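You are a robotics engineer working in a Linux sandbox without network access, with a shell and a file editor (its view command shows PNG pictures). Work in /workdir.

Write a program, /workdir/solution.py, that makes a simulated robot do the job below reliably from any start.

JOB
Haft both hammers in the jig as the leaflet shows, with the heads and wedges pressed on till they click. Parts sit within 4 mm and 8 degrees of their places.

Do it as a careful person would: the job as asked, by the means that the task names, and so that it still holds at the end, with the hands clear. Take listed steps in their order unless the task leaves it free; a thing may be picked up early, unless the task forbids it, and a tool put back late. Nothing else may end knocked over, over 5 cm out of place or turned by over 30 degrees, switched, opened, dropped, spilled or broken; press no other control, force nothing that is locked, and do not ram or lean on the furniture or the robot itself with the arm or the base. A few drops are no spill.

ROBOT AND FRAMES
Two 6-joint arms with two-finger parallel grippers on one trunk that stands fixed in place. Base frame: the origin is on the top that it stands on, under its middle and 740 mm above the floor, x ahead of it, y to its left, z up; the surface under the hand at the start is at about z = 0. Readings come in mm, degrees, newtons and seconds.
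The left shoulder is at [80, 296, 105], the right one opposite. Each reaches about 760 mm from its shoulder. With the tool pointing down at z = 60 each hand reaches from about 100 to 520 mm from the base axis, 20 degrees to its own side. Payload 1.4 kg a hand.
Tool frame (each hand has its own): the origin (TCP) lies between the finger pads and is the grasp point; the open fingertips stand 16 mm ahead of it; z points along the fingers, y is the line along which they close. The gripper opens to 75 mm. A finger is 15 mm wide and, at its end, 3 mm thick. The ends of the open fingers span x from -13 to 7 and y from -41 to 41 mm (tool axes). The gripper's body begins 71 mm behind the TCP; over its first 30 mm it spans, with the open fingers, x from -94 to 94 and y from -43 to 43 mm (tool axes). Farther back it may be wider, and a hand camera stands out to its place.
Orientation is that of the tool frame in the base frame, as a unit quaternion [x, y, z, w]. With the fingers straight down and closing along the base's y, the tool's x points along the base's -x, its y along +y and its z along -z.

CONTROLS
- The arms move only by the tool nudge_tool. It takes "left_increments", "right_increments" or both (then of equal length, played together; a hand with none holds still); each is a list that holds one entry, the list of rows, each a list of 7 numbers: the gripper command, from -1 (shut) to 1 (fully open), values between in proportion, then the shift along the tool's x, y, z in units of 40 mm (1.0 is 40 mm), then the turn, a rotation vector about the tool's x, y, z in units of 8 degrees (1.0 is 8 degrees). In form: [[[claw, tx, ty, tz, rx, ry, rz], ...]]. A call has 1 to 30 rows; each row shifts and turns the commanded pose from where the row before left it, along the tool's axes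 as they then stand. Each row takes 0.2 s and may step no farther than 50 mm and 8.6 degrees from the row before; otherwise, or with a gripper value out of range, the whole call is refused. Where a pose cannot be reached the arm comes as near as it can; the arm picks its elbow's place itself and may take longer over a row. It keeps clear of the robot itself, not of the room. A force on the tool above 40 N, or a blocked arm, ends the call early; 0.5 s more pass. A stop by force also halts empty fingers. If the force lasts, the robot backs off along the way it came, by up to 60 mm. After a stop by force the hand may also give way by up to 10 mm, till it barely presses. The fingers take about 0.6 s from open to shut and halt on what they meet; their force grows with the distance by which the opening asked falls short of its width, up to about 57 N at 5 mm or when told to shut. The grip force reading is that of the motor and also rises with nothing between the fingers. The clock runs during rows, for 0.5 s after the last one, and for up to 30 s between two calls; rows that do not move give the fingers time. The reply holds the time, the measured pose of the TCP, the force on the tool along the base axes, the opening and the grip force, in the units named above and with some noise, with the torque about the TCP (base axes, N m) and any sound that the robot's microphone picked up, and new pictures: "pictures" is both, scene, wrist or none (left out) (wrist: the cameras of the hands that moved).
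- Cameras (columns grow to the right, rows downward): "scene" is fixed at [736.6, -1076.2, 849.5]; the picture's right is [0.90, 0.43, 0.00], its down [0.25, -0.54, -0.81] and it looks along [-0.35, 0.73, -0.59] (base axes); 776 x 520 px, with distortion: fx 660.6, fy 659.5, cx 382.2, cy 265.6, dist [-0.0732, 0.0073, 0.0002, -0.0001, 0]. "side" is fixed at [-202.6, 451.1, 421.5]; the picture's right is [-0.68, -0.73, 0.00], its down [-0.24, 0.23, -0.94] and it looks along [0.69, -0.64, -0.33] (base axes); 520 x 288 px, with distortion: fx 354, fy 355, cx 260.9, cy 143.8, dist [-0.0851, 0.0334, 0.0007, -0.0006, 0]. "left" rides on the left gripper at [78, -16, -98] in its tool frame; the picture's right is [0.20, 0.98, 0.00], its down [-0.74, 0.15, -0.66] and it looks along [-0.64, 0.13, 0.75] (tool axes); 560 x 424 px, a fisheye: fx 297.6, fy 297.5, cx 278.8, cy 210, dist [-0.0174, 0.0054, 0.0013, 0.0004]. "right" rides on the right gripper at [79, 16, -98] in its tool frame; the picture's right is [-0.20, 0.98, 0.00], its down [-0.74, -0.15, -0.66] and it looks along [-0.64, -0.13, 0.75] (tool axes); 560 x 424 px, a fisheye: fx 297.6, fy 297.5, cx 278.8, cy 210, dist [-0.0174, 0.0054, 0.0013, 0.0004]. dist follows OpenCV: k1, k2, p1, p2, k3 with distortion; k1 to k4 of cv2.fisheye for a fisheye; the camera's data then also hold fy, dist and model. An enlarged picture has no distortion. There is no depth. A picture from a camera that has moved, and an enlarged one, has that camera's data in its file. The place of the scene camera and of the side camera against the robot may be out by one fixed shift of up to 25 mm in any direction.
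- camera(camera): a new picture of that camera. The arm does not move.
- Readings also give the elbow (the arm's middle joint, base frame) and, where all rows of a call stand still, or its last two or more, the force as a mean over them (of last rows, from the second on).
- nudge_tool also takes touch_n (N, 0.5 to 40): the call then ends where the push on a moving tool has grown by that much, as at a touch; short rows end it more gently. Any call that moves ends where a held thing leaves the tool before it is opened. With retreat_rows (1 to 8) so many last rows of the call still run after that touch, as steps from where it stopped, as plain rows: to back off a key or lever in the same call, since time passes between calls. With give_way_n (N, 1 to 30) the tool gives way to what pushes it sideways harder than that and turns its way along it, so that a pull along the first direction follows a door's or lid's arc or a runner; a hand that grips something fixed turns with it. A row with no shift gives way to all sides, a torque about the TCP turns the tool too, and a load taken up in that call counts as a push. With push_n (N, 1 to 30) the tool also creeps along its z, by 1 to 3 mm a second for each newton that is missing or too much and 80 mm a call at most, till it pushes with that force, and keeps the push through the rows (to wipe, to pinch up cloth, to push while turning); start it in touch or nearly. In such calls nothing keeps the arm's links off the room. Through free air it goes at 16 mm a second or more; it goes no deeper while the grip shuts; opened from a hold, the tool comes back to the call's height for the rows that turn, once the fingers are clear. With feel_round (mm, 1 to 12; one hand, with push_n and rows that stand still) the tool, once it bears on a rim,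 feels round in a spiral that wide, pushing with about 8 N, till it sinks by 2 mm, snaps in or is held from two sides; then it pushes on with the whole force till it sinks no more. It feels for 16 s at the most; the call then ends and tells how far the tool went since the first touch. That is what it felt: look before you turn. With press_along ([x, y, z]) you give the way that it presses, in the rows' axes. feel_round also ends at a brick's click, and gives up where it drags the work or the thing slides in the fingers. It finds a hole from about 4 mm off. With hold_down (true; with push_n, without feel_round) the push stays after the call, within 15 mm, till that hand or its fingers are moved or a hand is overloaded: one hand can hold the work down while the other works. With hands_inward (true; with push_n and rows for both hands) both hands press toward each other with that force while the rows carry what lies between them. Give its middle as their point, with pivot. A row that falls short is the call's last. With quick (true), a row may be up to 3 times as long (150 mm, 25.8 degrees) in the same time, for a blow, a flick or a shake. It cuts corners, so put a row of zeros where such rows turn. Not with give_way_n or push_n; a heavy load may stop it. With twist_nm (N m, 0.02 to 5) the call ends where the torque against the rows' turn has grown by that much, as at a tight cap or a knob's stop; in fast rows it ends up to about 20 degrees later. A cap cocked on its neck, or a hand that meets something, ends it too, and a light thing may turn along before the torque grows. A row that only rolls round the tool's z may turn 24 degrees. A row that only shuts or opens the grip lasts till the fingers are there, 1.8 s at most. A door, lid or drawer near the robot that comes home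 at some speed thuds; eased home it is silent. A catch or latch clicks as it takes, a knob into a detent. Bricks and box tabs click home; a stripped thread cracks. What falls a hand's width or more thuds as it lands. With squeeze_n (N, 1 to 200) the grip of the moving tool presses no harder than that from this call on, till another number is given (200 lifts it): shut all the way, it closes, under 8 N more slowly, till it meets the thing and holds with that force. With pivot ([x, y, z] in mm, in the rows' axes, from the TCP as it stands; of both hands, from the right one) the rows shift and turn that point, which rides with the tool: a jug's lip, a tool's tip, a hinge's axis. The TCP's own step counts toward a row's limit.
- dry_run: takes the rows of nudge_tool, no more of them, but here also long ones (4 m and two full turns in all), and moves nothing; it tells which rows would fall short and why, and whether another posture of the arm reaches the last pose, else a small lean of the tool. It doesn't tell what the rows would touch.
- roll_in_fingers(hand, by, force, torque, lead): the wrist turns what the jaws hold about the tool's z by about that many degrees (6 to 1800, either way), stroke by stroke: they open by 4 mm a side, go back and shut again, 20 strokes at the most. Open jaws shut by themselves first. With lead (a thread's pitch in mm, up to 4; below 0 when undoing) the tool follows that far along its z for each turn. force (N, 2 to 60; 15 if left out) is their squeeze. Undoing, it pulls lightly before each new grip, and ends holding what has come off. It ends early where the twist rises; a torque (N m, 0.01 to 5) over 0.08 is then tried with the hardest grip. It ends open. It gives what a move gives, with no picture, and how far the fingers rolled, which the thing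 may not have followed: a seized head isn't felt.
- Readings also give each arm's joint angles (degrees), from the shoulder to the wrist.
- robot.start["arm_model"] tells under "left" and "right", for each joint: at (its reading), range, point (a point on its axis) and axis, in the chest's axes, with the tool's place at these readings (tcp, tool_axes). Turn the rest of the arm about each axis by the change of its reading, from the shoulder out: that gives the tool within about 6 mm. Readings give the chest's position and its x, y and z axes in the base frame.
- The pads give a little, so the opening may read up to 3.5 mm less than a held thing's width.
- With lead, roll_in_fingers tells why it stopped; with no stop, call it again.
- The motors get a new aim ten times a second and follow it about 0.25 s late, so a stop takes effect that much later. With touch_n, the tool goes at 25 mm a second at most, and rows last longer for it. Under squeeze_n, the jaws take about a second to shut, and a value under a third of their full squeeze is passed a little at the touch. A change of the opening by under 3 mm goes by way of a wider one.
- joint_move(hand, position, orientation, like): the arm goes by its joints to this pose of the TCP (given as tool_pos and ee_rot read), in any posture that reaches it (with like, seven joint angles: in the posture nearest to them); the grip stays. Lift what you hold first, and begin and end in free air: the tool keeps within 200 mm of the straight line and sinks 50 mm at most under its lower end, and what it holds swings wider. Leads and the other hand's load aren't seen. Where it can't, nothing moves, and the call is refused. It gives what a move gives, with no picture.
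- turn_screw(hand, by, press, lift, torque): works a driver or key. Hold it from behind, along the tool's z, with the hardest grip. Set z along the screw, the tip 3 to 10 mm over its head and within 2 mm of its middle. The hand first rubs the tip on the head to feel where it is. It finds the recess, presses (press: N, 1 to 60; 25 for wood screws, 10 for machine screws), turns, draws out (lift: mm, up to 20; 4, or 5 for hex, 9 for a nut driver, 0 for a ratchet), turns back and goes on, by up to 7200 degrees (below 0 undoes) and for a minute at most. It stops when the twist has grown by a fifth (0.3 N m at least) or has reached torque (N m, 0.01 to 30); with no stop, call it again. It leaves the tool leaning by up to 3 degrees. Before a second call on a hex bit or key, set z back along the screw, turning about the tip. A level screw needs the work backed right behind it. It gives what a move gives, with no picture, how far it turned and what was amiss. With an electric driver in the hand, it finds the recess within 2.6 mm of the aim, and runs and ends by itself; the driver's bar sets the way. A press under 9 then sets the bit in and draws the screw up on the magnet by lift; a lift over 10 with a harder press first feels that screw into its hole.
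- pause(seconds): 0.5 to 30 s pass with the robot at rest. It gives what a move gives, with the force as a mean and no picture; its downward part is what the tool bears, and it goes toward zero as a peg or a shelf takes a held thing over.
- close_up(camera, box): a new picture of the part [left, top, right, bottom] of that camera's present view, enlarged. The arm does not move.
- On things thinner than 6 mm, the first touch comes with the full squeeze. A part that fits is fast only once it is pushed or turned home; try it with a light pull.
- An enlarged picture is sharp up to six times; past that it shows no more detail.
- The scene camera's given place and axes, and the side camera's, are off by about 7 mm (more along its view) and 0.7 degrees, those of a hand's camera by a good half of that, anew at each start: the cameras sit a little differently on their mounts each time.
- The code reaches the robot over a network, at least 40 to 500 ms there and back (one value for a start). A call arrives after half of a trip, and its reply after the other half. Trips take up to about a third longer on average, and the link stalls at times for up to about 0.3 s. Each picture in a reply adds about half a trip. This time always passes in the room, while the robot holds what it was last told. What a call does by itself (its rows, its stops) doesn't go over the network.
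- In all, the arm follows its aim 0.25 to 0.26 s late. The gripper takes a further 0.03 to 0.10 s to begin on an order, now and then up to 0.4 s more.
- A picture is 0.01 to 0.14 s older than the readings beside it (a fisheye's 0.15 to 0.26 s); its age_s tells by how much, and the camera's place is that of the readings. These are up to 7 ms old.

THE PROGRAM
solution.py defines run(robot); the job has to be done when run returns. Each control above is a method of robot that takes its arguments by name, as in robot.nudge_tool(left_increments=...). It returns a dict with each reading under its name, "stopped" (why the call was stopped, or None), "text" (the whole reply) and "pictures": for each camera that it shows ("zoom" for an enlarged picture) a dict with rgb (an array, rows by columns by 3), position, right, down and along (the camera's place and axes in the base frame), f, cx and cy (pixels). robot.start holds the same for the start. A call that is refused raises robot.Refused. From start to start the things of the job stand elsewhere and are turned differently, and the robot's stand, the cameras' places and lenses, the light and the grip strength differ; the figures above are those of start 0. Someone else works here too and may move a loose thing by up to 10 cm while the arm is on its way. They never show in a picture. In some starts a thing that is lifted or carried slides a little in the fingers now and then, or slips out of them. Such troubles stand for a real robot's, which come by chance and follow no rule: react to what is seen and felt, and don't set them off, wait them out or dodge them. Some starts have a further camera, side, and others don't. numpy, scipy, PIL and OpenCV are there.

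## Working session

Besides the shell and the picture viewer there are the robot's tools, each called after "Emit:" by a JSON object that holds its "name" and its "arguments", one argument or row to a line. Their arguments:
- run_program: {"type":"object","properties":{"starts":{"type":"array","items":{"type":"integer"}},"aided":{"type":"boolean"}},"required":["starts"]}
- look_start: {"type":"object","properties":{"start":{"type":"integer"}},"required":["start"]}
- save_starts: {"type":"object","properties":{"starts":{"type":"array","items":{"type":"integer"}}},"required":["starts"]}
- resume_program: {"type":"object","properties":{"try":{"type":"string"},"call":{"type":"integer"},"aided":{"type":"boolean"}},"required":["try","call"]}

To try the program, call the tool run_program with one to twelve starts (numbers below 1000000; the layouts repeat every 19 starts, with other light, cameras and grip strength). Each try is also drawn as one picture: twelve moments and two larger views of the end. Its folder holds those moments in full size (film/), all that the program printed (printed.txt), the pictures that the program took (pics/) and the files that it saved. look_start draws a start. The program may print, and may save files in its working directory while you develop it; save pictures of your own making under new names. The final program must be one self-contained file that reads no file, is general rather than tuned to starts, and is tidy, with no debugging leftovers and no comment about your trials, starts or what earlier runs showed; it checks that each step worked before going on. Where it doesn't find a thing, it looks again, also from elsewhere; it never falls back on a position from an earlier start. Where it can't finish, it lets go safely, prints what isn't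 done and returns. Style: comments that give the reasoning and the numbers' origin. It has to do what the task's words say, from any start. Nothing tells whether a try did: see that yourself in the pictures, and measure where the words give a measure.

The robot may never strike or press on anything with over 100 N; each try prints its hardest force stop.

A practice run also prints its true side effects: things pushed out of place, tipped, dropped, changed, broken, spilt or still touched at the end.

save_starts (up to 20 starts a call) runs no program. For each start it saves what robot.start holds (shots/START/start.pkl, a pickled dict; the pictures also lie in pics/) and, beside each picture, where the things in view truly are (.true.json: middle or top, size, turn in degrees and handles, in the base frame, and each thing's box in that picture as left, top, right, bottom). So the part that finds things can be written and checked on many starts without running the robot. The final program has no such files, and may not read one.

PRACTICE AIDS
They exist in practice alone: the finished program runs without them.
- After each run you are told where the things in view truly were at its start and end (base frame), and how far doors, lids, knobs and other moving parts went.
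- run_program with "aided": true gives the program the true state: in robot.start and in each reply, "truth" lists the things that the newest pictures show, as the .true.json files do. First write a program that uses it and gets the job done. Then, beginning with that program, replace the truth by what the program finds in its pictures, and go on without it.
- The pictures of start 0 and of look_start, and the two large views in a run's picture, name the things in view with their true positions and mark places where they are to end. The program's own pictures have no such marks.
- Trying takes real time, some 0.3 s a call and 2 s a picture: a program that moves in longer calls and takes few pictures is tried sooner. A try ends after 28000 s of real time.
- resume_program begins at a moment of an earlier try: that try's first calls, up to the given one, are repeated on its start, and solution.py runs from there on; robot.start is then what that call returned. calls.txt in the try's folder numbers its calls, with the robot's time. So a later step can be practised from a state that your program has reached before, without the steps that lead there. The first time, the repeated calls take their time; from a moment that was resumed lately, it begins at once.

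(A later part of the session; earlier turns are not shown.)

```bash
cd /workdir; cat src/50_arm* src/60_bench*
```

```text
# ---------------------------------------------------------------------------
# Moving an arm
# ---------------------------------------------------------------------------

class Trouble(Exception):
    """A step did not go as planned."""


class Arm(Kinematics):
    """An arm with soft, sticky joints. Poses here are true ones, as far as the joints'
    errors are known; joint angles are as the motors read them."""

    # From pressing on the table: each joint is a spring (N m per degree) between its
    # command and its reading, and it moves only when they differ by STICK degrees.
    SPRINGS = np.radians([80, 80, 80, 10, 10, 10])
    STICK = 0.42
    # From views of the jig in many postures: the arm's foot and its readings are off by
    # fixed amounts, and these by a little more that changes from posture to posture.
    FOOT = spread([7, 3.5, 1.5, 0.15, 0.15, 0.1])
    OFFSETS = spread([0.6, 0.6, 0.6, 2, 2, 3])
    PLAY = spread([0.1, 0.12, 0.12, 0.2, 0.2, 0.2])

    def __init__(self, bench, hand):
        super().__init__(hand)
        self.bench, self.hand, self.belief = bench, hand, bench.belief
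        belief = self.belief
        belief.set((hand, "foot"), pose(self.foot), self.FOOT)
        belief.set((hand, "offsets"), None, self.OFFSETS)
        belief.set((hand, "play"), None, self.PLAY)
        self.q = None
        self.read(bench.robot.start)
        self.command, self.goal = self.forward(self.q), self.q      # the commanded pose; the angles meant by it
        self.lead, self.trim = np.zeros(6), np.zeros(6)
        self.opening, self.held = 75.0, None

    def read(self, reply):
        turned_to = Rotation.from_quat(reply[self.hand + "_ee_rot"]).as_matrix()
        self.is_at(self.inverse(pose(reply[self.hand + "_tool_pos"], turned_to))[0])
        self.width = reply[self.hand + "_gripper_width"]

    def is_at(self, q):
        if self.q is not None:
            self.belief.fade((self.hand, "play"), np.exp(-0.01 - norm(q - self.q) / 40), self.PLAY)
        self.q = q

    def errors(self):
        return self.belief[self.hand, "offsets"] + self.belief[self.hand, "play"]

    def stand(self):
        return self.belief[self.hand, "foot"] @ shift(*-self.foot)

    def tool(self, q=None):
        return self.stand() @ self.forward((self.q if q is None else q) + self.errors())

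    def solve(self, T):
        """The readings at which the tool truly is at T, and the room to their limits."""
        q, room = self.inverse(inv(self.stand()) @ T)
        q = q - self.errors()
        return q, min(room + 2, (q - self.LOW).min(), (self.HIGH - q).min())

    def strain(self, q, force, point):
        """How far the commands must lie beyond the joints for a point of the tool
        to push with a force (base axes)."""
        rates = self.rates(q, apply(self.forward(q), point))[:3]
        return np.degrees(rates).T @ force / 1000 / self.SPRINGS

    def aim(self, q, push=0.0, point=(0, 0, 0)):
        """The joint commands that hold the arm and its load at q while it pushes down."""
        aim = q + self.trim + self.STICK * self.lead + self.strain(q, -push * UP, point)
        if self.held:
            aim = aim + self.strain(q, WEIGHTS[self.held] * UP, apply(self.belief[self.held], SHAPES[self.held].middle))
        return np.clip(aim, self.LOW + 1.5, self.HIGH - 1.5)

    def send(self, aims, pace):
        """Leads the commanded pose through joint commands, by pace mm a row at most."""
        rows, q = [], self.inverse(self.command)[0]
        for aim in aims:
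            for count in itertools.count(1):
                poses = [self.command] + [self.forward(q + (aim - q) * (k + 1) / count) for k in range(count)]
                steps = np.array([gap(A, B) for A, B in zip(poses, poses[1:])])
                if norm(steps[:, :3]).max() <= pace and norm(steps[:, 3:]).max() <= min(8, pace / 2):
                    break
            rows += [[self.opening / 37.5 - 1, *(s / [40, 40, 40, 8, 8, 8]).tolist()] for s in steps]
            q, self.command = aim, poses[-1]
        for first in range(0, len(rows), 30):
            reply = self.bench.call("nudge_tool", **{self.hand + "_increments": [rows[first:first + 30]]})
            self.read(reply)
            if reply["stopped"]:
                self.take_stock()
                raise Trouble(f"the {self.hand} arm was stopped: {reply['stopped']}")

    def take_stock(self):
        """Rows only tell changes. This sets the command outright, to where the arm is."""
        self.goal, self.lead = self.q, np.zeros(6)
        T = self.forward(self.aim(self.q))
        try:
            self.read(self.bench.call("joint_move", hand=self.hand, position=T[:3, 3].tolist(),
                                      orientation=Rotation.from_matrix(T[:3, :3]).as_quat().tolist()))
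        except self.bench.robot.Refused:
            pass
        self.command = T

    def follow(self, path, pace=40.0, push=0.0, point=(0, 0, 0), rest=0):
        """Goes through joint angles. Each command leads its joint by what friction takes."""
        aims = []
        for q in path:
            self.lead = np.clip(self.lead + (q - self.goal) / 0.15, -1, 1)
            self.goal = q
            aims.append(self.aim(q, push, point))
        self.send(aims + aims[-1:] * rest, pace)

    def straight(self, T, pace=15.0, **options):
        """Goes to a pose along a straight line."""
        start = self.tool(self.goal)
        way = gap(start, T)
        count = int(max(norm(way[:3]) / (0.7 * pace), norm(way[3:]) / 5)) + 1
        solved = [self.solve(start @ step(way * (k + 1) / count)) for k in range(count)]
        if min(room for _, room in solved) < 0:
            raise Trouble(f"the {self.hand} arm cannot reach there")
        self.follow([q for q, _ in solved], pace, **options)

    def settle(self, T, point=(0, 0, 0), within=(1, 1, 1.5, 1, 1, 1), tries=6):
        """Brings a point of the tool to its place at the pose T, within so many mm and degrees
        (base axes). A joint lands only within 0.17 degrees of its aim, so of all sets
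        of joints the one is moved that leaves the least error, this scatter included."""
        for attempt in range(tries + 1):
            now = self.tool()
            miss = np.r_[apply(T, point) - apply(now, point), rotvec(T @ inv(now))] / within
            if norm(miss[:2]) < 1 and np.abs(miss).max() < 1 or attempt == tries:
                return attempt < tries
            rates, best = self.rates(self.q, apply(self.forward(self.q), point)) / np.c_[list(within)], (np.inf, None)
            for moved in list(itertools.product((0, 1), repeat=6))[1:]:
                dq = np.linalg.lstsq(rates * moved, miss, rcond=None)[0] * moved
                left = norm(miss - rates @ dq) ** 2 + (0.17 * norm(rates.T)) ** 2 @ moved
                best = min(best, (left, dq), key=lambda pair: pair[0])
            self.goal, self.lead = self.q, np.sign(best[1]) * (np.abs(best[1]) > 0.02)
            self.follow([self.q + best[1]], 15)
            self.trim = np.clip(self.trim + 0.6 * np.abs(self.lead) * (self.goal - self.q), -1.2, 1.2)

    def plumb(self, q, point):
        """The turn of one joint that lowers a point of the tool by 1 mm, most nearly
        straight down. While one joint turns, friction keeps the others where they are."""
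        rates = self.rates(q, apply(self.forward(q), point))[:3]
        joint = min((1, 2, 3), key=lambda j: np.hypot(norm(rates[:2, j]), 0.5) / abs(rates[2, j]))
        return -np.eye(6)[joint] / rates[2, joint]

    def grip(self, opening):
        self.opening, self.trim = opening, np.zeros(6)
        self.send([self.inverse(self.command)[0]] * 3, 40)


# ---------------------------------------------------------------------------
# The things on the bench, and keeping clear of them
# ---------------------------------------------------------------------------

def beads(start, end, radius, count):
    return np.c_[np.linspace(start, end, count), np.full(count, radius)]


class Balls:
    """Spheres (x, y, z, radius) that stand for an arm."""

    dark = False

    def __init__(self, balls):
        self.balls = balls

    def hides(self, eye, points, grow=0.0):
        rays, to = points - eye, self.balls[:, :3] - eye
        t = np.clip(rays @ to.T / (norm(rays) ** 2)[:, None], 0, 1)
        return (norm(t[..., None] * rays[:, None] - to) < self.balls[:, 3] + grow).any(1)


def moved(T, balls):
    return np.c_[apply(T, balls[:, :3]), balls[:, 3]]


def far(a, b):
    """About the most that any part of an arm moves between two postures, in mm."""
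    return norm((a - b) * [7, 7, 6, 4.5, 3, 2.5])


def apart(a, b):
    return (norm(a[:, None, :3] - b[:, :3]) - a[:, None, 3] - b[:, 3]).min()


# The arm's links at HOME, link by link, from pictures; the base's size is what the
# controller keeps the hand's camera away from.
LINKS = [np.array([[0, 0, 20, 47], [0, 0, 50, 47], [20, 0, 105, 51.0]]),
         beads((20, 0, 160), (20, 0, 369), 38, 6),
         beads((70, 0, 425), (265, 0, 429), 38, 6),
         np.array([[265, 0, 385, 38], [315, 0, 355, 42.0]]),
         np.array([[265, 0, 355, 38.0]])]
POLE = beads((0, 0, 20), (0, 0, 320), 48, 7)
FOLDED = np.array([20, -40, 110, 78, 90, 0.0])      # hand drawn in and high, looking at the table


def hand_balls(side, opening):
    """The fingertips, and the rest of the hand with its camera, in the tool's frame."""
    rows = [(14, 5, -5, 2, 3), (7, 5, -11, 2.2, 3), (-1, 4, -17, 2.8, 3), (-11, 3, -24, 3.8, 4),
            (-22, 1, -32, 6, 4), (-35, -1, -43, 9, 4), (-48, -3, -60, 11, 4), (-62, -6, -86, 13.5, 5)]
    fingers = [beads((x0, s * (opening / 2 + r), z), (x1, s * (opening / 2 + r), z), r, n)
               for z, x0, x1, r, n in rows for s in (1, -1)]
    body = [beads((-6, y, -85), (-86, y, -85), 14, 4) for y in (-31, 0, 31)]
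    body += [beads((-44, 0, -115), (-44, 0, -140), 32, 2), [[-85, 0, -107, 22]],
             beads((5, 3 * side, -116), (60, 13 * side, -108), 8, 4), [[80, 16 * side, -100, 20]]]
    return np.vstack(fingers[:8]), np.vstack(fingers[8:] + body)


class Bench:
    """The arms, and the things that have been found."""

    def __init__(self, robot):
        self.robot, self.belief, self.things = robot, Belief(), []
        self.arms = [Arm(self, hand) for hand in ("left", "right")]
        self.racked = {hammer.wedge for hammer in HAMMERS}
        self.listen_for, self.clicked = None, set()

    def call(self, control, **arguments):
        """Calls the robot. A click that it hears is put down to the part being fitted."""
        reply = getattr(self.robot, control)(**arguments)
        if re.search("heard.*(snap|click)", reply["text"]):
            self.clicked.add(self.listen_for)
        return reply

    def put(self, name, value, error):
        self.belief.set(name, value, error)
        if name not in self.things:
            self.things.append(name)

    def place(self, name):
        """A thing's pose. A held thing's unknown is its pose in the hand."""
        for arm in self.arms:
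            if arm.held == name:
                return arm.tool() @ self.belief[name]
        return self.belief[name]

    def place_wedges(self):
        for name in sorted(self.racked):
            self.put(name, lambda: self.place("rack") @ shift(HAMMER_OF[name].slot, 0, RACK_FLOOR),
                     spread([0.4, 0.4, 0.2, 1.5, 1.5, 2]))

    def links(self, arm, q):
        links = arm.stand() @ np.array(arm.links(q + arm.errors()))
        return [moved(L, balls) for L, balls in zip(links, LINKS)], links[5] @ arm.TOOL

    def balls(self, arm, q=None):
        links, tool = self.links(arm, arm.q if q is None else q)
        return np.vstack(links + [moved(tool, b) for b in hand_balls(arm.sign, arm.width)])

    def travel(self, arm, goal, pace=45.0):
        """Goes to joint angles by a clear way: a wide one at a good pace, a narrow one slowly."""
        if far(arm.goal, goal) < 1:
            return
        space = Space(self, arm)
        path = space.route(arm.goal, goal, 22)
        if not path:
            path, pace = space.route(arm.goal, goal, 9), pace / 2
        if not path:
            raise Trouble(f"no clear way for the {arm.hand} arm")
        legs = []
        for a, b in zip(path, path[1:]):        # each leg starts and ends gently, for the wrist's sake
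            count = int(far(a, b) / pace) + 2
            legs += [a + (b - a) * (0.4 * s + 0.6 * np.sin(s * np.pi / 2) ** 2) for s in np.arange(1, count + 1) / count]
        arm.trim = np.zeros(6)
        arm.follow(legs, 48, rest=2)


class Space:
    """How much room one arm has, with the things and the other arm where they are now.
    The fingertips and the load may come as near as they like to the things in touching,
    which may also name the table."""

    def __init__(self, bench, arm, touching=(), opening=None, load=None, without=()):
        self.bench, self.arm, self.touches_table = bench, arm, "table" in touching
        self.tips, self.hand = hand_balls(arm.sign, max(arm.opening, arm.width) if opening is None else opening)
        self.load = np.zeros((0, 4))
        name, T = load or (arm.held, arm.held and bench.belief[arm.held])
        if name:
            low, high = SHAPES[name].corners.min(0), SHAPES[name].corners.max(0)
            half = np.eye(3)[np.argmax(high - low)] * np.max(high - low) / 2
            radius = np.sort(high - low)[1] * 0.6
            ends = (low + high) / 2 + np.outer([-1, 1], half - unit(half) * radius * 0.7)
            self.load = moved(T, beads(*ends, radius, int(2 * norm(half) / radius) + 1))
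        boxes = [(inv(bench.place(other) @ shift(*box.mean(0))), (box[1] - box[0]) / 2, other in touching)
                 for other in bench.things if other not in (name, arm.held, *without) for box in SHAPES[other].boxes]
        self.frames = np.array([box[0] for box in boxes]).reshape(-1, 4, 4)
        self.halves = np.array([box[1] for box in boxes]).reshape(-1, 1, 3)
        self.touched = np.array([box[2] for box in boxes], bool)
        self.others = np.vstack([POLE] + [bench.balls(other) for other in bench.arms if other is not arm])
        self.from_jig = inv(bench.place("jig")) if "jig" in bench.things else None

    def clearance(self, q):
        links, tool = self.bench.links(self.arm, q)
        near, hand = moved(tool, np.vstack([self.tips, self.load])), moved(tool, self.hand)
        balls = np.vstack([near, hand, *links[2:], links[1][2:]])
        local = balls[:, :3] @ self.frames[:, :3, :3].transpose(0, 2, 1) + self.frames[:, None, :3, 3]
        gaps = norm(np.maximum(np.abs(local) - self.halves, 0)) - balls[:, 3]
        gaps[self.touched, :len(near)] = np.inf
        room = [gaps.min(initial=np.inf), (balls[:, 2] - balls[:, 3])[len(near) * self.touches_table:].min(),
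                apart(balls[len(self.tips) - 4:], self.others) - 15,
                2 * apart(np.vstack([near[len(self.tips) - 4:], hand]), np.vstack([*links[:2], links[2][:4]])) - 6]
        if self.from_jig is not None:
            # The leaflet leans on the wall behind the jig: its foot is 155 mm from the
            # jig's middle, it slopes back by 35 degrees, and the wall is at 345 mm.
            _, y, z = apply(self.from_jig, balls[:, :3]).T
            behind = np.minimum((155 - y) * 0.82 + z * 0.57, 345 - y) - balls[:, 3]
            room.append(behind[len(near) * self.touches_table:].min())
        return min(room)

    def slack(self, poses, gap_needed=5.0, push=0.0):
        """What the worst of some tool poses has to spare, in mm or in degrees of a joint.
        In the first one the joints' commands must also leave room for a push."""
        arm, solved = self.arm, [self.arm.solve(T) for T in poses]
        pushing = solved[0][0] + arm.strain(solved[0][0], -push * UP, (0, 0, 10))
        least = min(*[room - 4 for _, room in solved], *(pushing - arm.LOW - 2), *(arm.HIGH - 2 - pushing))
        return least if least < 0 else min(least, *[self.clearance(q) - gap_needed for q, _ in solved])

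    def route(self, start, goal, margin):
        """Postures that lead from start to goal with a margin to everything, which may shrink
        toward an end that has less. Two trees grow from the ends toward postures drawn at
        random and toward each other; the way on which they meet is then pulled straight."""
        arm, random = self.arm, np.random.default_rng(0)
        ends = [(q, self.clearance(q)) for q in (start, goal)]

        def reach(a, b):      # the clear part of the line from a to b
            line = list(np.linspace(a, b, int(far(a, b) / 15) + 2))
            return list(itertools.takewhile(lambda q: self.clearance(q) >= min(
                margin, *[room - 2 + margin / 150 * far(q, end) for end, room in ends]), line[1:])), len(line) - 1

        def grow(tree, q):
            way = min(tree, key=lambda way: far(way[-1], q))
            steps, needed = reach(way[-1], q)
            tree.extend(way + [steps[k]] for k in range(len(steps) - 1, 0, -5))
            return way + steps[-1:], len(steps) == needed

        def straightened(path):
            line = [q for a, b in zip(path, path[1:]) for q in np.linspace(a, b, int(far(a, b) / 80) + 2)[1:]]
            out = path[:1]
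            while line:
                last = next((k for k in range(len(line) - 1, 0, -1) if grow([[out[-1]]], line[k])[1]), 0)
                out, line = out + [line[last]], line[last + 1:]
            return out

        trees, paths = [[[start]], [[goal]]], []
        if grow(trees[0], goal)[1]:
            return [start, goal]
        for k in range(400):
            q = start + (goal - start) * random.uniform(-0.1, 1.1)
            q[1:] += (FOLDED - q)[1:] * np.clip(random.uniform(-1, 1.3), 0, 1)     # there is most room drawn in
            q += random.standard_normal(6) * random.uniform(5, 35)
            q = np.clip(q, arm.LOW + [6, 6, 20, 6, 12, 6], arm.HIGH - [6, 6, 6, 6, 12, 6])
            if np.abs(arm.inverse(arm.forward(q))[0] - q).max() > 1:      # the robot would take another posture
                continue
            first, _ = grow(trees[k % 2], q)
            second, met = grow(trees[1 - k % 2], first[-1])
            if met:
                paths.append(straightened(straightened(first + second[-2::-1])[::-1])[::1 if k % 2 else -1])
            if len(paths) == 3 or paths and k > 60:
                return min(paths, key=lambda way: sum(map(far, way, way[1:])) + 100 * len(way))
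        return None
```

```bash
cd /workdir; cat src/70_sight* src/80_job*
```

```text
# ---------------------------------------------------------------------------
# Looking
# ---------------------------------------------------------------------------

LEVEL = turn(y=90)      # a level tool that points along x, with its camera below


def on_floor(solid, T):
    """A solid, turned by T, that touches the table with its middle over the origin."""
    return shift(z=-apply(T, solid.corners - solid.middle)[:, 2].min()) @ T @ shift(*-solid.middle)


def lying_poses(name):
    """The ways a thing can lie on the table with its middle at the origin and its length along x."""
    turns = [turn(z=-90) @ turn(x=-90)] if "shaft" in name else [turn(), turn(x=-90)] if "head" in name else [turn()]
    return [on_floor(SHAPES[name], T) for T in turns]


def on_table(name, T, mm, degrees):
    """The error of a pose that may be off along the table and about the upright."""
    frame = shift(*apply(T, SHAPES[name].middle))
    return spread([mm, mm, 0.4, 0.2, 0.2, degrees], inv(frame) @ T)


class Camera:
    """A hand's camera or the scene camera. Its true mounting is one of the unknowns."""

    def __init__(self, bench, name, arm=None):
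        self.bench, self.belief, self.name, self.arm = bench, bench.belief, name, arm
        self.view = self.wide = View(bench.robot.start["pictures"][name])
        self.mat = None
        self.mount = inv(arm.forward(arm.q)) @ self.view.told if arm else self.view.told
        error = [2.5, 2.5, 5.5, 0.4, 0.4, 0.4] if arm else [14, 14, 18, 0.8, 0.8, 0.8]      # the data sheet's
        self.belief.set((name, "mount"), self.mount, spread(error))

    def pose(self):
        mount = self.belief[self.name, "mount"]
        return self.arm.tool() @ mount if self.arm else mount

    def faces(self, point):
        return self.wide.covers(self.wide.project(apply(inv(self.pose()), point)), -40)

    def shoot(self, points=None):
        """Takes a picture, enlarged around some points (base frame) if they are given."""
        size = self.wide.size - 1
        pixels = [0 * size, size] if points is None else self.wide.project(apply(inv(self.pose()), points))
        low, high = np.clip([np.min(pixels, axis=0) - 8, np.max(pixels, axis=0) + 8], 0, size)
        share = max(*(high - low) / size, 1 / 6)
        if share > 0.7:
            picture = self.bench.call("camera", camera=self.name)["pictures"][self.name]
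        else:
            middle = np.clip((low + high) / 2, share * size / 2, size - share * size / 2)
            box = np.r_[middle - share * size / 2, middle + share * size / 2].astype(int).tolist()
            picture = self.bench.call("close_up", camera=self.name, box=box)["pictures"]["zoom"]
        self.view = View(picture, self.mat)
        self.mat = self.view.mat
        if self.arm:
            self.arm.is_at(self.arm.inverse(self.view.told @ inv(self.mount))[0])

    def screens(self, but=()):
        """All that may hide something from this camera, with its pose in the camera's frame."""
        bench, screens = self.bench, []
        for arm in bench.arms:
            tool = arm.tool()
            screens += [(FINGERS[side], tool @ shift(y=side * arm.width / 2), 1.0) for side in FINGERS]
            screens.append((PALM, tool, 2.0))
            if arm is not self.arm:
                balls = bench.balls(arm)
                screens.append((Balls(balls[balls[:, 3] >= 14]), np.eye(4), 0.0))
        screens += [(SHAPES[name], bench.place(name), 0.5) for name in bench.things if name not in but]
        return [(solid, inv(self.pose()) @ T, margin) for solid, T, margin in screens]

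    def fit(self, solid, place, error=0.0, screens=()):
        """Fits a solid, expected at place() and with some more error, to the latest picture."""
        def seen():
            return inv(self.pose()) @ place()

        T, J = self.belief.rates(seen)
        # No fit is better than the shapes are known; that tells most along the line of sight.
        sight = inv(T)[:3, 3] - solid.middle
        floor = spread([0.1] * 3 + [0.1 + 8 / solid.radius] * 3, shift(*-solid.middle))
        floor[:3, :3] += np.outer(sight, sight) * (0.002 + 0.15 / solid.radius) ** 2
        fit = Fit(self.view, solid, T, J @ self.belief.cov @ J.T + error + floor, screens)
        fit.floor = floor
        return fit

    def learn(self, place, fit):
        self.belief.learn(lambda: inv(self.pose()) @ place(), fit, fit.floor)

    def see_fingers(self):
        """The open fingers show where on the hand the camera truly sits."""
        fit = self.fit(OPEN_FINGERS, self.arm.tool, screens=[(PALM, inv(self.pose()) @ self.arm.tool(), 2.0)])
        if fit.share > 0.6:
            self.learn(self.arm.tool, fit)

    def see(self, name, wider=(), least=0.6):
        """Looks for a thing where it is believed to be and, if it fits badly there, with each
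        of the wider errors. Returns whether it was found; None if it is out of view."""
        def place():
            return self.bench.place(name)

        screens, best = self.screens([name]), None
        for error in (0.0, *wider):
            fit = self.fit(SHAPES[name], place, error, screens)
            if best is None or fit.share > best[0].share + 0.05:
                best = fit, error
            if best[0].share > 0.85:
                break
        fit, error = best
        if fit.share < least or fit.found < 20:
            return None if fit.edges.count < 35 else False
        self.belief.loosen(name, error)
        self.learn(place, fit)
        return True

    def choose(self, guesses, mm, degrees, least=0.72):
        """Of some guesses (name, pose on the table), takes the one that fits best, if any does."""
        fits, screens = [], self.screens([name for name, _ in guesses])
        for name, T in guesses:
            fit = self.fit(SHAPES[name], lambda: T, on_table(name, T, mm, degrees), screens)
            fits.append((fit.share * (fit.found >= 40), name, T, fit))
        share, name, T, fit = max(fits, key=lambda entry: entry[0], default=[0] * 4)
        if share < least:
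            return None
        self.bench.put(name, T, on_table(name, T, 200, 30))     # the guess came from this picture and tells no more
        self.learn(lambda: self.bench.place(name), fit)
        return name

    def spots(self, name, most=3):
        """Where on the table a thing may lie, by colour alone: poses at which points inside
        it show its material and points around it do not. The best come first."""
        solid, lying, eye = SHAPES[name], lying_poses(name)[0], self.pose()
        corners = apply(lying, solid.corners[-40:] if name == "jig" else solid.corners)
        half, middle = np.ptp(corners, axis=0) / 2, (corners.min(0) + corners.max(0)) / 2
        like = self.view.likeness(self.view.rgb)[..., STEEL if "head" in name else WOOD]
        grid = np.mgrid[-60:760:7, -620:620:7].reshape(2, -1).T
        centres = np.c_[grid, np.full(len(grid), middle[2])]

        def read(points):
            pixels = self.view.project(apply(inv(eye), points))
            index = np.clip(np.rint(pixels), 0, self.view.size - 1).astype(int)
            return np.where(self.view.covers(pixels), like[index[..., 1], index[..., 0]], 0.4)

        slant = norm(centres[:, :2] - eye[:2, 3]) / (eye[2, 3] - middle[2])
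        keep = np.flatnonzero((read(centres) > 0.6) & (slant < 2.6))
        for other, T, margin in self.screens([name]):
            keep = keep[~other.hides(inv(T)[:3, 3], apply(inv(eye @ T), centres[keep]), margin + 3)]
        if not len(keep):
            return []
        keep = keep[::len(keep) // 1500 + 1]
        centres, blur = centres[keep], half[2] * slant[keep] + 7
        inner = np.array([[x, y, 0] for x in np.linspace(-0.85, 0.85, 7) for y in (-0.4, 0.4)]) * half
        ring = np.array([[x, y, 0] for x in np.linspace(-0.8, 0.8, 5) for y in (-1, 1)] + [[-1, 0, 0], [1, 0, 0]] * 2)
        outer = ring * half + np.trunc(ring) * blur[:, None, None]
        yaws = np.arange(0, 180, 400 / half[0])
        scores = np.array([read(centres[:, None] + apply(turn(z=yaw), inner)).mean(1)
                           - read(centres[:, None] + apply(turn(z=yaw), outer)).mean(1) for yaw in yaws])
        found = []
        while len(found) < most and scores.max() > 0.55:
            yaw, at = np.unravel_index(scores.argmax(), scores.shape)
            found.append(shift(*centres[at, :2]) @ turn(z=yaws[yaw]))
            scores[:, norm(centres - centres[at]) < max(0.7 * half[0], 35)] = 0
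        return found

    def find(self, wanted):
        """Searches a new picture for things that lie on the table, and enlarges each likely
        spot to tell which thing it is and which way round. Returns the names found."""
        self.shoot()
        spots, found = [(name, spot) for name in wanted for spot in self.spots(name)], []
        tried = []
        for name, spot in spots:
            kind = name.split()[-1]
            known = [apply(self.bench.place(other), SHAPES[other].middle) for other in self.bench.things]
            if name in found or any(norm(p - spot[:3, 3])[()] < 40 for p in known + [p for k, p in tried if k == kind]):
                continue
            tried.append((kind, spot[:3, 3]))
            alike = [other for other in SHAPES if other.endswith(kind) and other not in self.bench.things]
            self.shoot(apply(spot @ lying_poses(name)[0], SHAPES[name].corners * 1.15))
            if kind == "shaft":     # against the mat, hickory reads about 0.62 red and ash 0.43
                red = self.tint(apply(spot, np.linspace((-80, 0, 12), (80, 0, 12), 17)))[0]
                alike = [other for other in alike if ("hickory" in other) == (red > 0.53)]
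            guesses = [(other, spot @ turn(z=yaw) @ T) for other in alike for T in lying_poses(other)
                       for yaw in ((0,) if kind == "rack" else (0, 180))]
            if kind == "jig":       # its front faces the robot
                guesses = [(other, T) for other, T in guesses if T[:3, 1] @ T[:3, 3] > 0]
            found.append(self.choose(guesses, 9, 6))
            if found[-1] == "rack":
                self.tell_ends()
        return [name for name in found if name]

    def tint(self, points):
        """The middling tints, against the mat, at some points in the latest picture."""
        return np.median(tints(self.view.colours(self.view.project(apply(inv(self.pose()), points)))), axis=0) - self.mat

    def tell_ends(self):
        """The rack looks the same from both ends, but the wide wedge's top is brass."""
        bench, top = self.bench, np.array([[0, y, RACK_FLOOR + WEDGE_LENGTH] for y in np.linspace(-3, 3, 5)])
        narrow, wide = [self.tint(apply(bench.place("rack") @ shift(hammer.slot), top))[1] for hammer in HAMMERS]
        if narrow > wide:
            bench.put("rack", lambda: bench.place("rack") @ turn(z=180), 0.0)
        bench.place_wedges()

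    def aimed(self, target, azimuth, elevation, distance, roll=0.0):
        """The tool pose from which the camera sees a point in the free part of its picture,
        which is 20 degrees from the tool's z toward the fingers."""
        sight = shift(*target) @ turn(z=azimuth) @ turn(y=elevation) @ LEVEL @ shift(z=-distance)
        return sight @ turn(z=roll) @ turn(y=20) @ shift(*-self.mount[:3, 3])


# ---------------------------------------------------------------------------
# Finding, taking and laying down
# ---------------------------------------------------------------------------

FORWARD = turn(z=90) @ LEVEL        # a level tool that points along y, closing along x
GAPE = 22.0     # by how much the jaws open wider than what they are to take
HOVER = 40.0    # from how far off a grasp is begun


def hover(name):
    """A wedge needs less, and there is little room for the hand's camera behind the rack."""
    return 22.0 if "wedge" in name else HOVER


def best_of(options, slack):
    """Of (cost, option) pairs, the best one that is possible: each mm or degree by which
    slack(option) falls short of 10 adds one to its cost."""
    best, least = None, np.inf
    for cost, option in sorted(options, key=lambda pair: pair[0]):
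        if cost >= least:
            break
        spare = slack(option)
        if spare >= 0 and cost + max(10 - spare, 0) < least:
            best, least = option, cost + max(10 - spare, 0)
    return best


def raised(T, by):
    return shift(z=by) @ T


def tip_at(T, tilt=0.0):
    """The tool pose with the fingertips' leading corner at T, the tool pitched about it."""
    return T @ turn(y=tilt) @ shift(6 * np.sign(tilt), 0, -16)


def around(point, size):
    return point + size * np.array(list(itertools.product((-0.7, 0.7), (-0.7, 0.7), (-1, 1))))


def squared(name, T):
    """A thing's pose T in the tool's frame, once the jaws have centred it and turned it true."""
    axis, long = np.argmax(np.abs(T[1, :3])), np.argmax(np.ptp(SHAPES[name].corners, axis=0))
    normal = T[:3, axis] * np.sign(T[1, axis])
    twist = unit(np.cross(normal, (0, 1, 0))) * angle_between(normal, np.array([0, 1.0, 0]))
    x, y, z = apply(T, np.where(np.arange(3) == long, inv(T)[:3, 3], SHAPES[name].middle))
    return shift(x, 0, z) @ turn(*twist) @ shift(-x, -y, -z) @ T


class Hands:
    """One arm works; the other one, the helper, lends its camera."""

    def __init__(self, robot):
        self.bench = bench = Bench(robot)
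        self.belief = bench.belief
        self.cameras = {arm: Camera(bench, arm.hand, arm) for arm in bench.arms}
        self.scene = Camera(bench, "scene")
        self.main = bench.arms[0]
        self.work_with(self.main)
        self.taken_from = None

    def work_with(self, arm):
        self.arm, self.helper = sorted(self.bench.arms, key=lambda other: other is not arm)
        self.eye, self.side_eye = self.cameras[self.arm], self.cameras[self.helper]

    def go(self, arm, T):
        self.bench.travel(arm, arm.solve(T)[0])

    def look_at(self, camera, target, azimuth=0, elevation=50, distance=250, roll=0, past=()):
        """Takes a hand's camera to about such a view of a point, clear of the things named
        in past. The azimuth counts from the line from the arm's foot."""
        arm, space = camera.arm, Space(self.bench, camera.arm)
        azimuth += heading(target - arm.foot)

        def slack(view):
            T = camera.aimed(target, *view)
            for name in past:
                back = inv(self.bench.place(name))
                if SHAPES[name].hides(apply(back @ T, camera.mount[:3, 3]), apply(back, [target]), 14).any():
                    return -1
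            return space.slack([T], 25)

        view = best_of([(abs(a) / 3 + abs(e) / 3 + abs(d) / 12 + abs(r) / 6,
                         (azimuth + a, elevation + e, distance + d, roll + r))
                        for a in (0, -10, 10, -20, 20, -32, 32, -45, 45) for e in (0, -12, 12, -24, 24)
                        for d in (0, -45, 50, 110, 190) for r in (0, -35, 35)], slack)
        if view:
            self.go(arm, camera.aimed(target, *view))
        return bool(view)

    def watch(self, names, point, size, cameras=None):
        """The hands' cameras look closely at the things around a point. Returns those seen.
        What is held may have slid along the pads."""
        seen = set()
        for camera in cameras or (self.eye, self.side_eye):
            if camera.faces(point):
                camera.shoot(around(point, size))
                for name in names:
                    slid = [spread([5, 0.3, 5, 3, 6, 0.7], self.belief[name])] if name == self.arm.held else []
                    if camera.see(name, slid):
                        seen.add(name)
        return seen

    def find_jig(self):
        """Both hands draw back, clear of the leaflet, and look about. The arm nearer to the
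        jig is the main one. Views of the jig from several postures then tell the joints' errors."""
        bench = self.bench
        for arm, camera in self.cameras.items():
            arm.follow([np.r_[arm.q[0], -15, 100, 75, 90, 0], np.r_[arm.q[0], FOLDED[1:]], FOLDED], rest=2)
            camera.shoot()
            camera.see_fingers()
        for swing, arm in itertools.product((20, 50, -10), bench.arms):
            if swing != FOLDED[0]:
                arm.follow([np.r_[swing, FOLDED[1:]]], rest=2)
            if self.cameras[arm].find(["jig"]) or self.scene.find(["jig"]):
                break
        else:
            raise Trouble("the jig was not found")
        middle = apply(bench.place("jig"), (0, 0, 40))
        self.main = min(bench.arms, key=lambda arm: norm(arm.foot - middle))
        self.work_with(self.main)
        views = [(self.eye, view) for view in ((0, 50, 280, 0), (-25, 45, 260, -70), (25, 45, 260, 70), (0, 22, 260, 0))]
        views += [(self.side_eye, view) for view in ((0, 40, 330, 50), (0, 30, 330, -40))]
        for camera, view in views:
            if self.look_at(camera, middle, *view):
                camera.shoot()
                camera.see("jig")

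    def find(self, wanted, first=()):
        """Sweeps the table with one hand's camera and then with the other's, beginning
        with the first points, till the wanted things are found."""
        bench = self.bench
        bench.things = [name for name in bench.things if name not in wanted]
        targets = [*first, *apply(bench.place("jig"), [
            (0, -130, 0), (220, -20, 0), (-220, -20, 0), (330, -60, 0), (-330, -60, 0), (0, -220, 0),
            (-250, -170, 0), (250, -170, 0), (320, 90, 0), (-320, 90, 0), (0, 100, 0)])]
        for camera, elevation in ((self.eye, 55), (self.side_eye, 50), (self.eye, 35)):
            bench.travel(self.helper if camera is self.eye else self.arm, FOLDED)
            for target in targets:
                if self.look_at(camera, target, 0, elevation, 320):
                    camera.find([name for name in wanted if name not in bench.things])
                if set(wanted) <= set(bench.things):
                    return
        raise Trouble(f"not found: {', '.join(name for name in wanted if name not in bench.things)}")

    def room_to_take(self, name, width):
        """A function that tells the slack for a grasp of the thing at some pose."""
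        space = Space(self.bench, self.arm, ["table"] + ["rack"] * ("wedge" in name), width + GAPE, without=[name])
        return lambda T: space.slack([T, raised(T, hover(name))])

    def confirm(self, name):
        """Checks that a thing still is where it was, since someone else works here too."""
        before = self.bench.place(name)
        self.eye.shoot(apply(before, SHAPES[name].corners))
        if not self.eye.see(name, [on_table(name, before, 4, 4)], 0.7):
            raise Trouble(f"the {name} is not where it was")

    def seize(self, name, grasp, width, away=UP):
        """Grips a thing. grasp is the tool's pose in the thing's frame; the hand comes from away."""
        bench, arm = self.bench, self.arm

        def off(by):
            return shift(*by * away) @ bench.place(name) @ grasp

        arm.opening = width + GAPE
        self.go(arm, off(hover(name)))
        for thing in ["rack"] * (name in bench.racked) + [name]:
            self.confirm(thing)
        arm.straight(off(hover(name) - 10))
        arm.straight(off(1), 10)
        arm.settle(off(0), (0, 0, 12), (1.5, 1.5, 1.2, 1.5, 1.5, 1.5), 4)
        if norm(gap(off(0), arm.tool())[:3]) > 5:
            raise Trouble(f"something is in the way of the fingers at the {name}")
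        self.taken_from = bench.place(name)
        in_hand = squared(name, inv(arm.tool()) @ self.taken_from)
        arm.grip(0)
        if not max(width - 5, 1.2) < arm.width < width + 2:     # the pads give by up to 3.5 mm
            arm.grip(width + GAPE)
            raise Trouble(f"the jaws did not close on the {name}")
        arm.held = name
        bench.racked.discard(name)
        # An oval shaft rolls between the pads by up to 10 degrees.
        bench.put(name, in_hand, spread([1.5, 0.2, 1.5, 1.5, 2, 0.7], in_hand) + spread([0] * 5 + [7 * ("shaft" in name)]))

    def take(self, name, grasp, width):
        self.seize(name, grasp, width)
        self.arm.straight(raised(self.arm.tool(self.arm.goal), hover(name)), 10, rest=2)
        self.look_in_hand()

    def look_in_hand(self):
        name = self.arm.held
        self.watch([name], apply(self.bench.place(name), SHAPES[name].middle), SHAPES[name].radius, [self.eye])

    def let_go(self, gape=GAPE):
        arm, name = self.arm, self.arm.held
        self.bench.put(name, lambda: self.bench.place(name), 0.0)
        arm.held, arm.opening = None, min(arm.width + 1.5 + gape, 75)
        arm.follow([arm.q], rest=3)

    def lay_down(self, where, gape=GAPE):
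        """Lets go of the held thing at a pose on the table, or as near as the fingertips allow."""
        arm, name = self.arm, self.arm.held
        self.go(arm, raised(where @ inv(self.belief[name]), HOVER))
        self.look_in_hand()
        T = where @ inv(self.belief[name])
        T = raised(T, max(0, 2 - apply(T, [(x, y * arm.width, 16) for x in (-6, 6) for y in (-0.5, 0.5)])[:, 2].min()))
        arm.straight(raised(T, 4), 10)
        arm.settle(T, apply(self.belief[name], SHAPES[name].middle), (3, 3, 1, 2, 2, 2), 3)
        self.let_go(gape)

    def free_spots(self, near):
        """Poses on the table within easy reach, at a cost that grows with the way from a point."""
        foot, from_jig = self.main.foot, inv(self.bench.place("jig"))
        points = [foot + apply(turn(z=a), (r, 0, 0)) for r in (230, 270, 310, 350, 400) for a in range(-80, 81, 10)]
        return [(norm(p - near) / 60 + abs(norm(p - foot) - 310) / 30, shift(*p) @ turn(z=yaw))
                for p in points if p[0] > 130 and abs(p[1]) < 560 and apply(from_jig, p)[1] < 70
                for yaw in range(0, 360, 30)]

    def move(self, name, grasps, width, then, roll=0.0):
        """Takes a thing by the best of some grasps, with the other arm if the main one can't,
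        and lays it on a free spot where then(its pose) leaves slack. With roll it is set
        on an edge, from which it topples onto its side."""
        bench, solid, lying = self.bench, SHAPES[name], self.bench.place(name)
        release = rest = lying_poses(name)[-1]
        gape, leave = GAPE, np.eye(4)
        if roll:
            release, rest = on_floor(solid, turn(x=-roll)), shift(y=15) @ on_floor(solid, turn(x=-90))
            gape, leave = 1.5, shift(z=-HOVER)
        spots = self.free_spots(lying[:3, 3])

        def plan(grasps):
            to_take = self.room_to_take(name, width)
            for _ in range(6):
                grasp = best_of(grasps, lambda grasp: to_take(lying @ grasp))
                if grasp is None:
                    return None
                grasps = [pair for pair in grasps if norm(gap(pair[1], grasp)[3:]) > 12]
                in_hand = squared(name, inv(grasp))
                space = Space(bench, self.arm, ["table"], width + gape, (name, in_hand))

                def slack(spot):
                    T = spot @ release @ inv(in_hand)
                    room = space.slack([T, T @ leave, raised(T, HOVER)], 8)
                    return room if room < 0 else min(room, then(spot @ rest))

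                spot = best_of(spots, slack)
                if spot is not None:
                    return grasp, spot

        way = plan(grasps)
        if not way:
            self.work_with(self.helper)
            bench.travel(self.helper, FOLDED)
            way = plan(grasps)
        if not way:
            raise Trouble(f"neither arm can move the {name}")
        self.take(name, way[0], width)
        self.lay_down(way[1] @ release, gape)
        self.arm.straight(self.arm.tool() @ leave if roll else raised(self.arm.tool(), HOVER), 6)
        bench.put(name, way[1] @ rest, on_table(name, way[1] @ rest, 4, 4))
        self.work_with(self.main)
        bench.travel(self.helper, FOLDED)

    def slide_rack(self, spots, then=lambda T: 10):
        """Moves the rack, just clear of the table, to the best of some spots that leaves slack."""
        bench, arm, start = self.bench, self.arm, self.bench.place("rack")
        bench.things = [name for name in bench.things if name not in bench.racked]
        to_take = self.room_to_take("rack", 40)

        def slack(option):
            spot, grasp = option
            room = min(then(spot), to_take(start @ grasp), to_take(spot @ grasp))
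            space = room >= 0 and Space(bench, arm, ["table"], 40, ("rack", inv(grasp)))
            way = [between(start @ grasp, spot @ grasp, share) for share in np.linspace(0.2, 1, 9)]
            return min(room, space.slack(way) + 5) if space else room

        option = best_of([(cost + abs(tilt) / 10, (spot, turn(z=yaw) @ tip_at(shift(z=5) @ DOWN, tilt)))
                          for cost, spot in spots for yaw in (0, 180) for tilt in (0, -20, 20)], slack)
        try:
            if option is None:
                raise Trouble("there is no better place for the rack")
            spot, grasp = option
            self.seize("rack", grasp, 40)
            for T in (raised(start, 6), raised(spot, 6), raised(spot, 2)):
                arm.straight(T @ inv(self.belief["rack"]))
            arm.settle(spot @ inv(self.belief["rack"]), (0, 0, 12), (2, 2, 1, 2, 2, 2), 3)
            self.let_go()
            arm.straight(raised(arm.tool(), HOVER))
            bench.put("rack", spot, on_table("rack", spot, 3, 3))
            self.confirm("rack")
        finally:
            bench.place_wedges()
```

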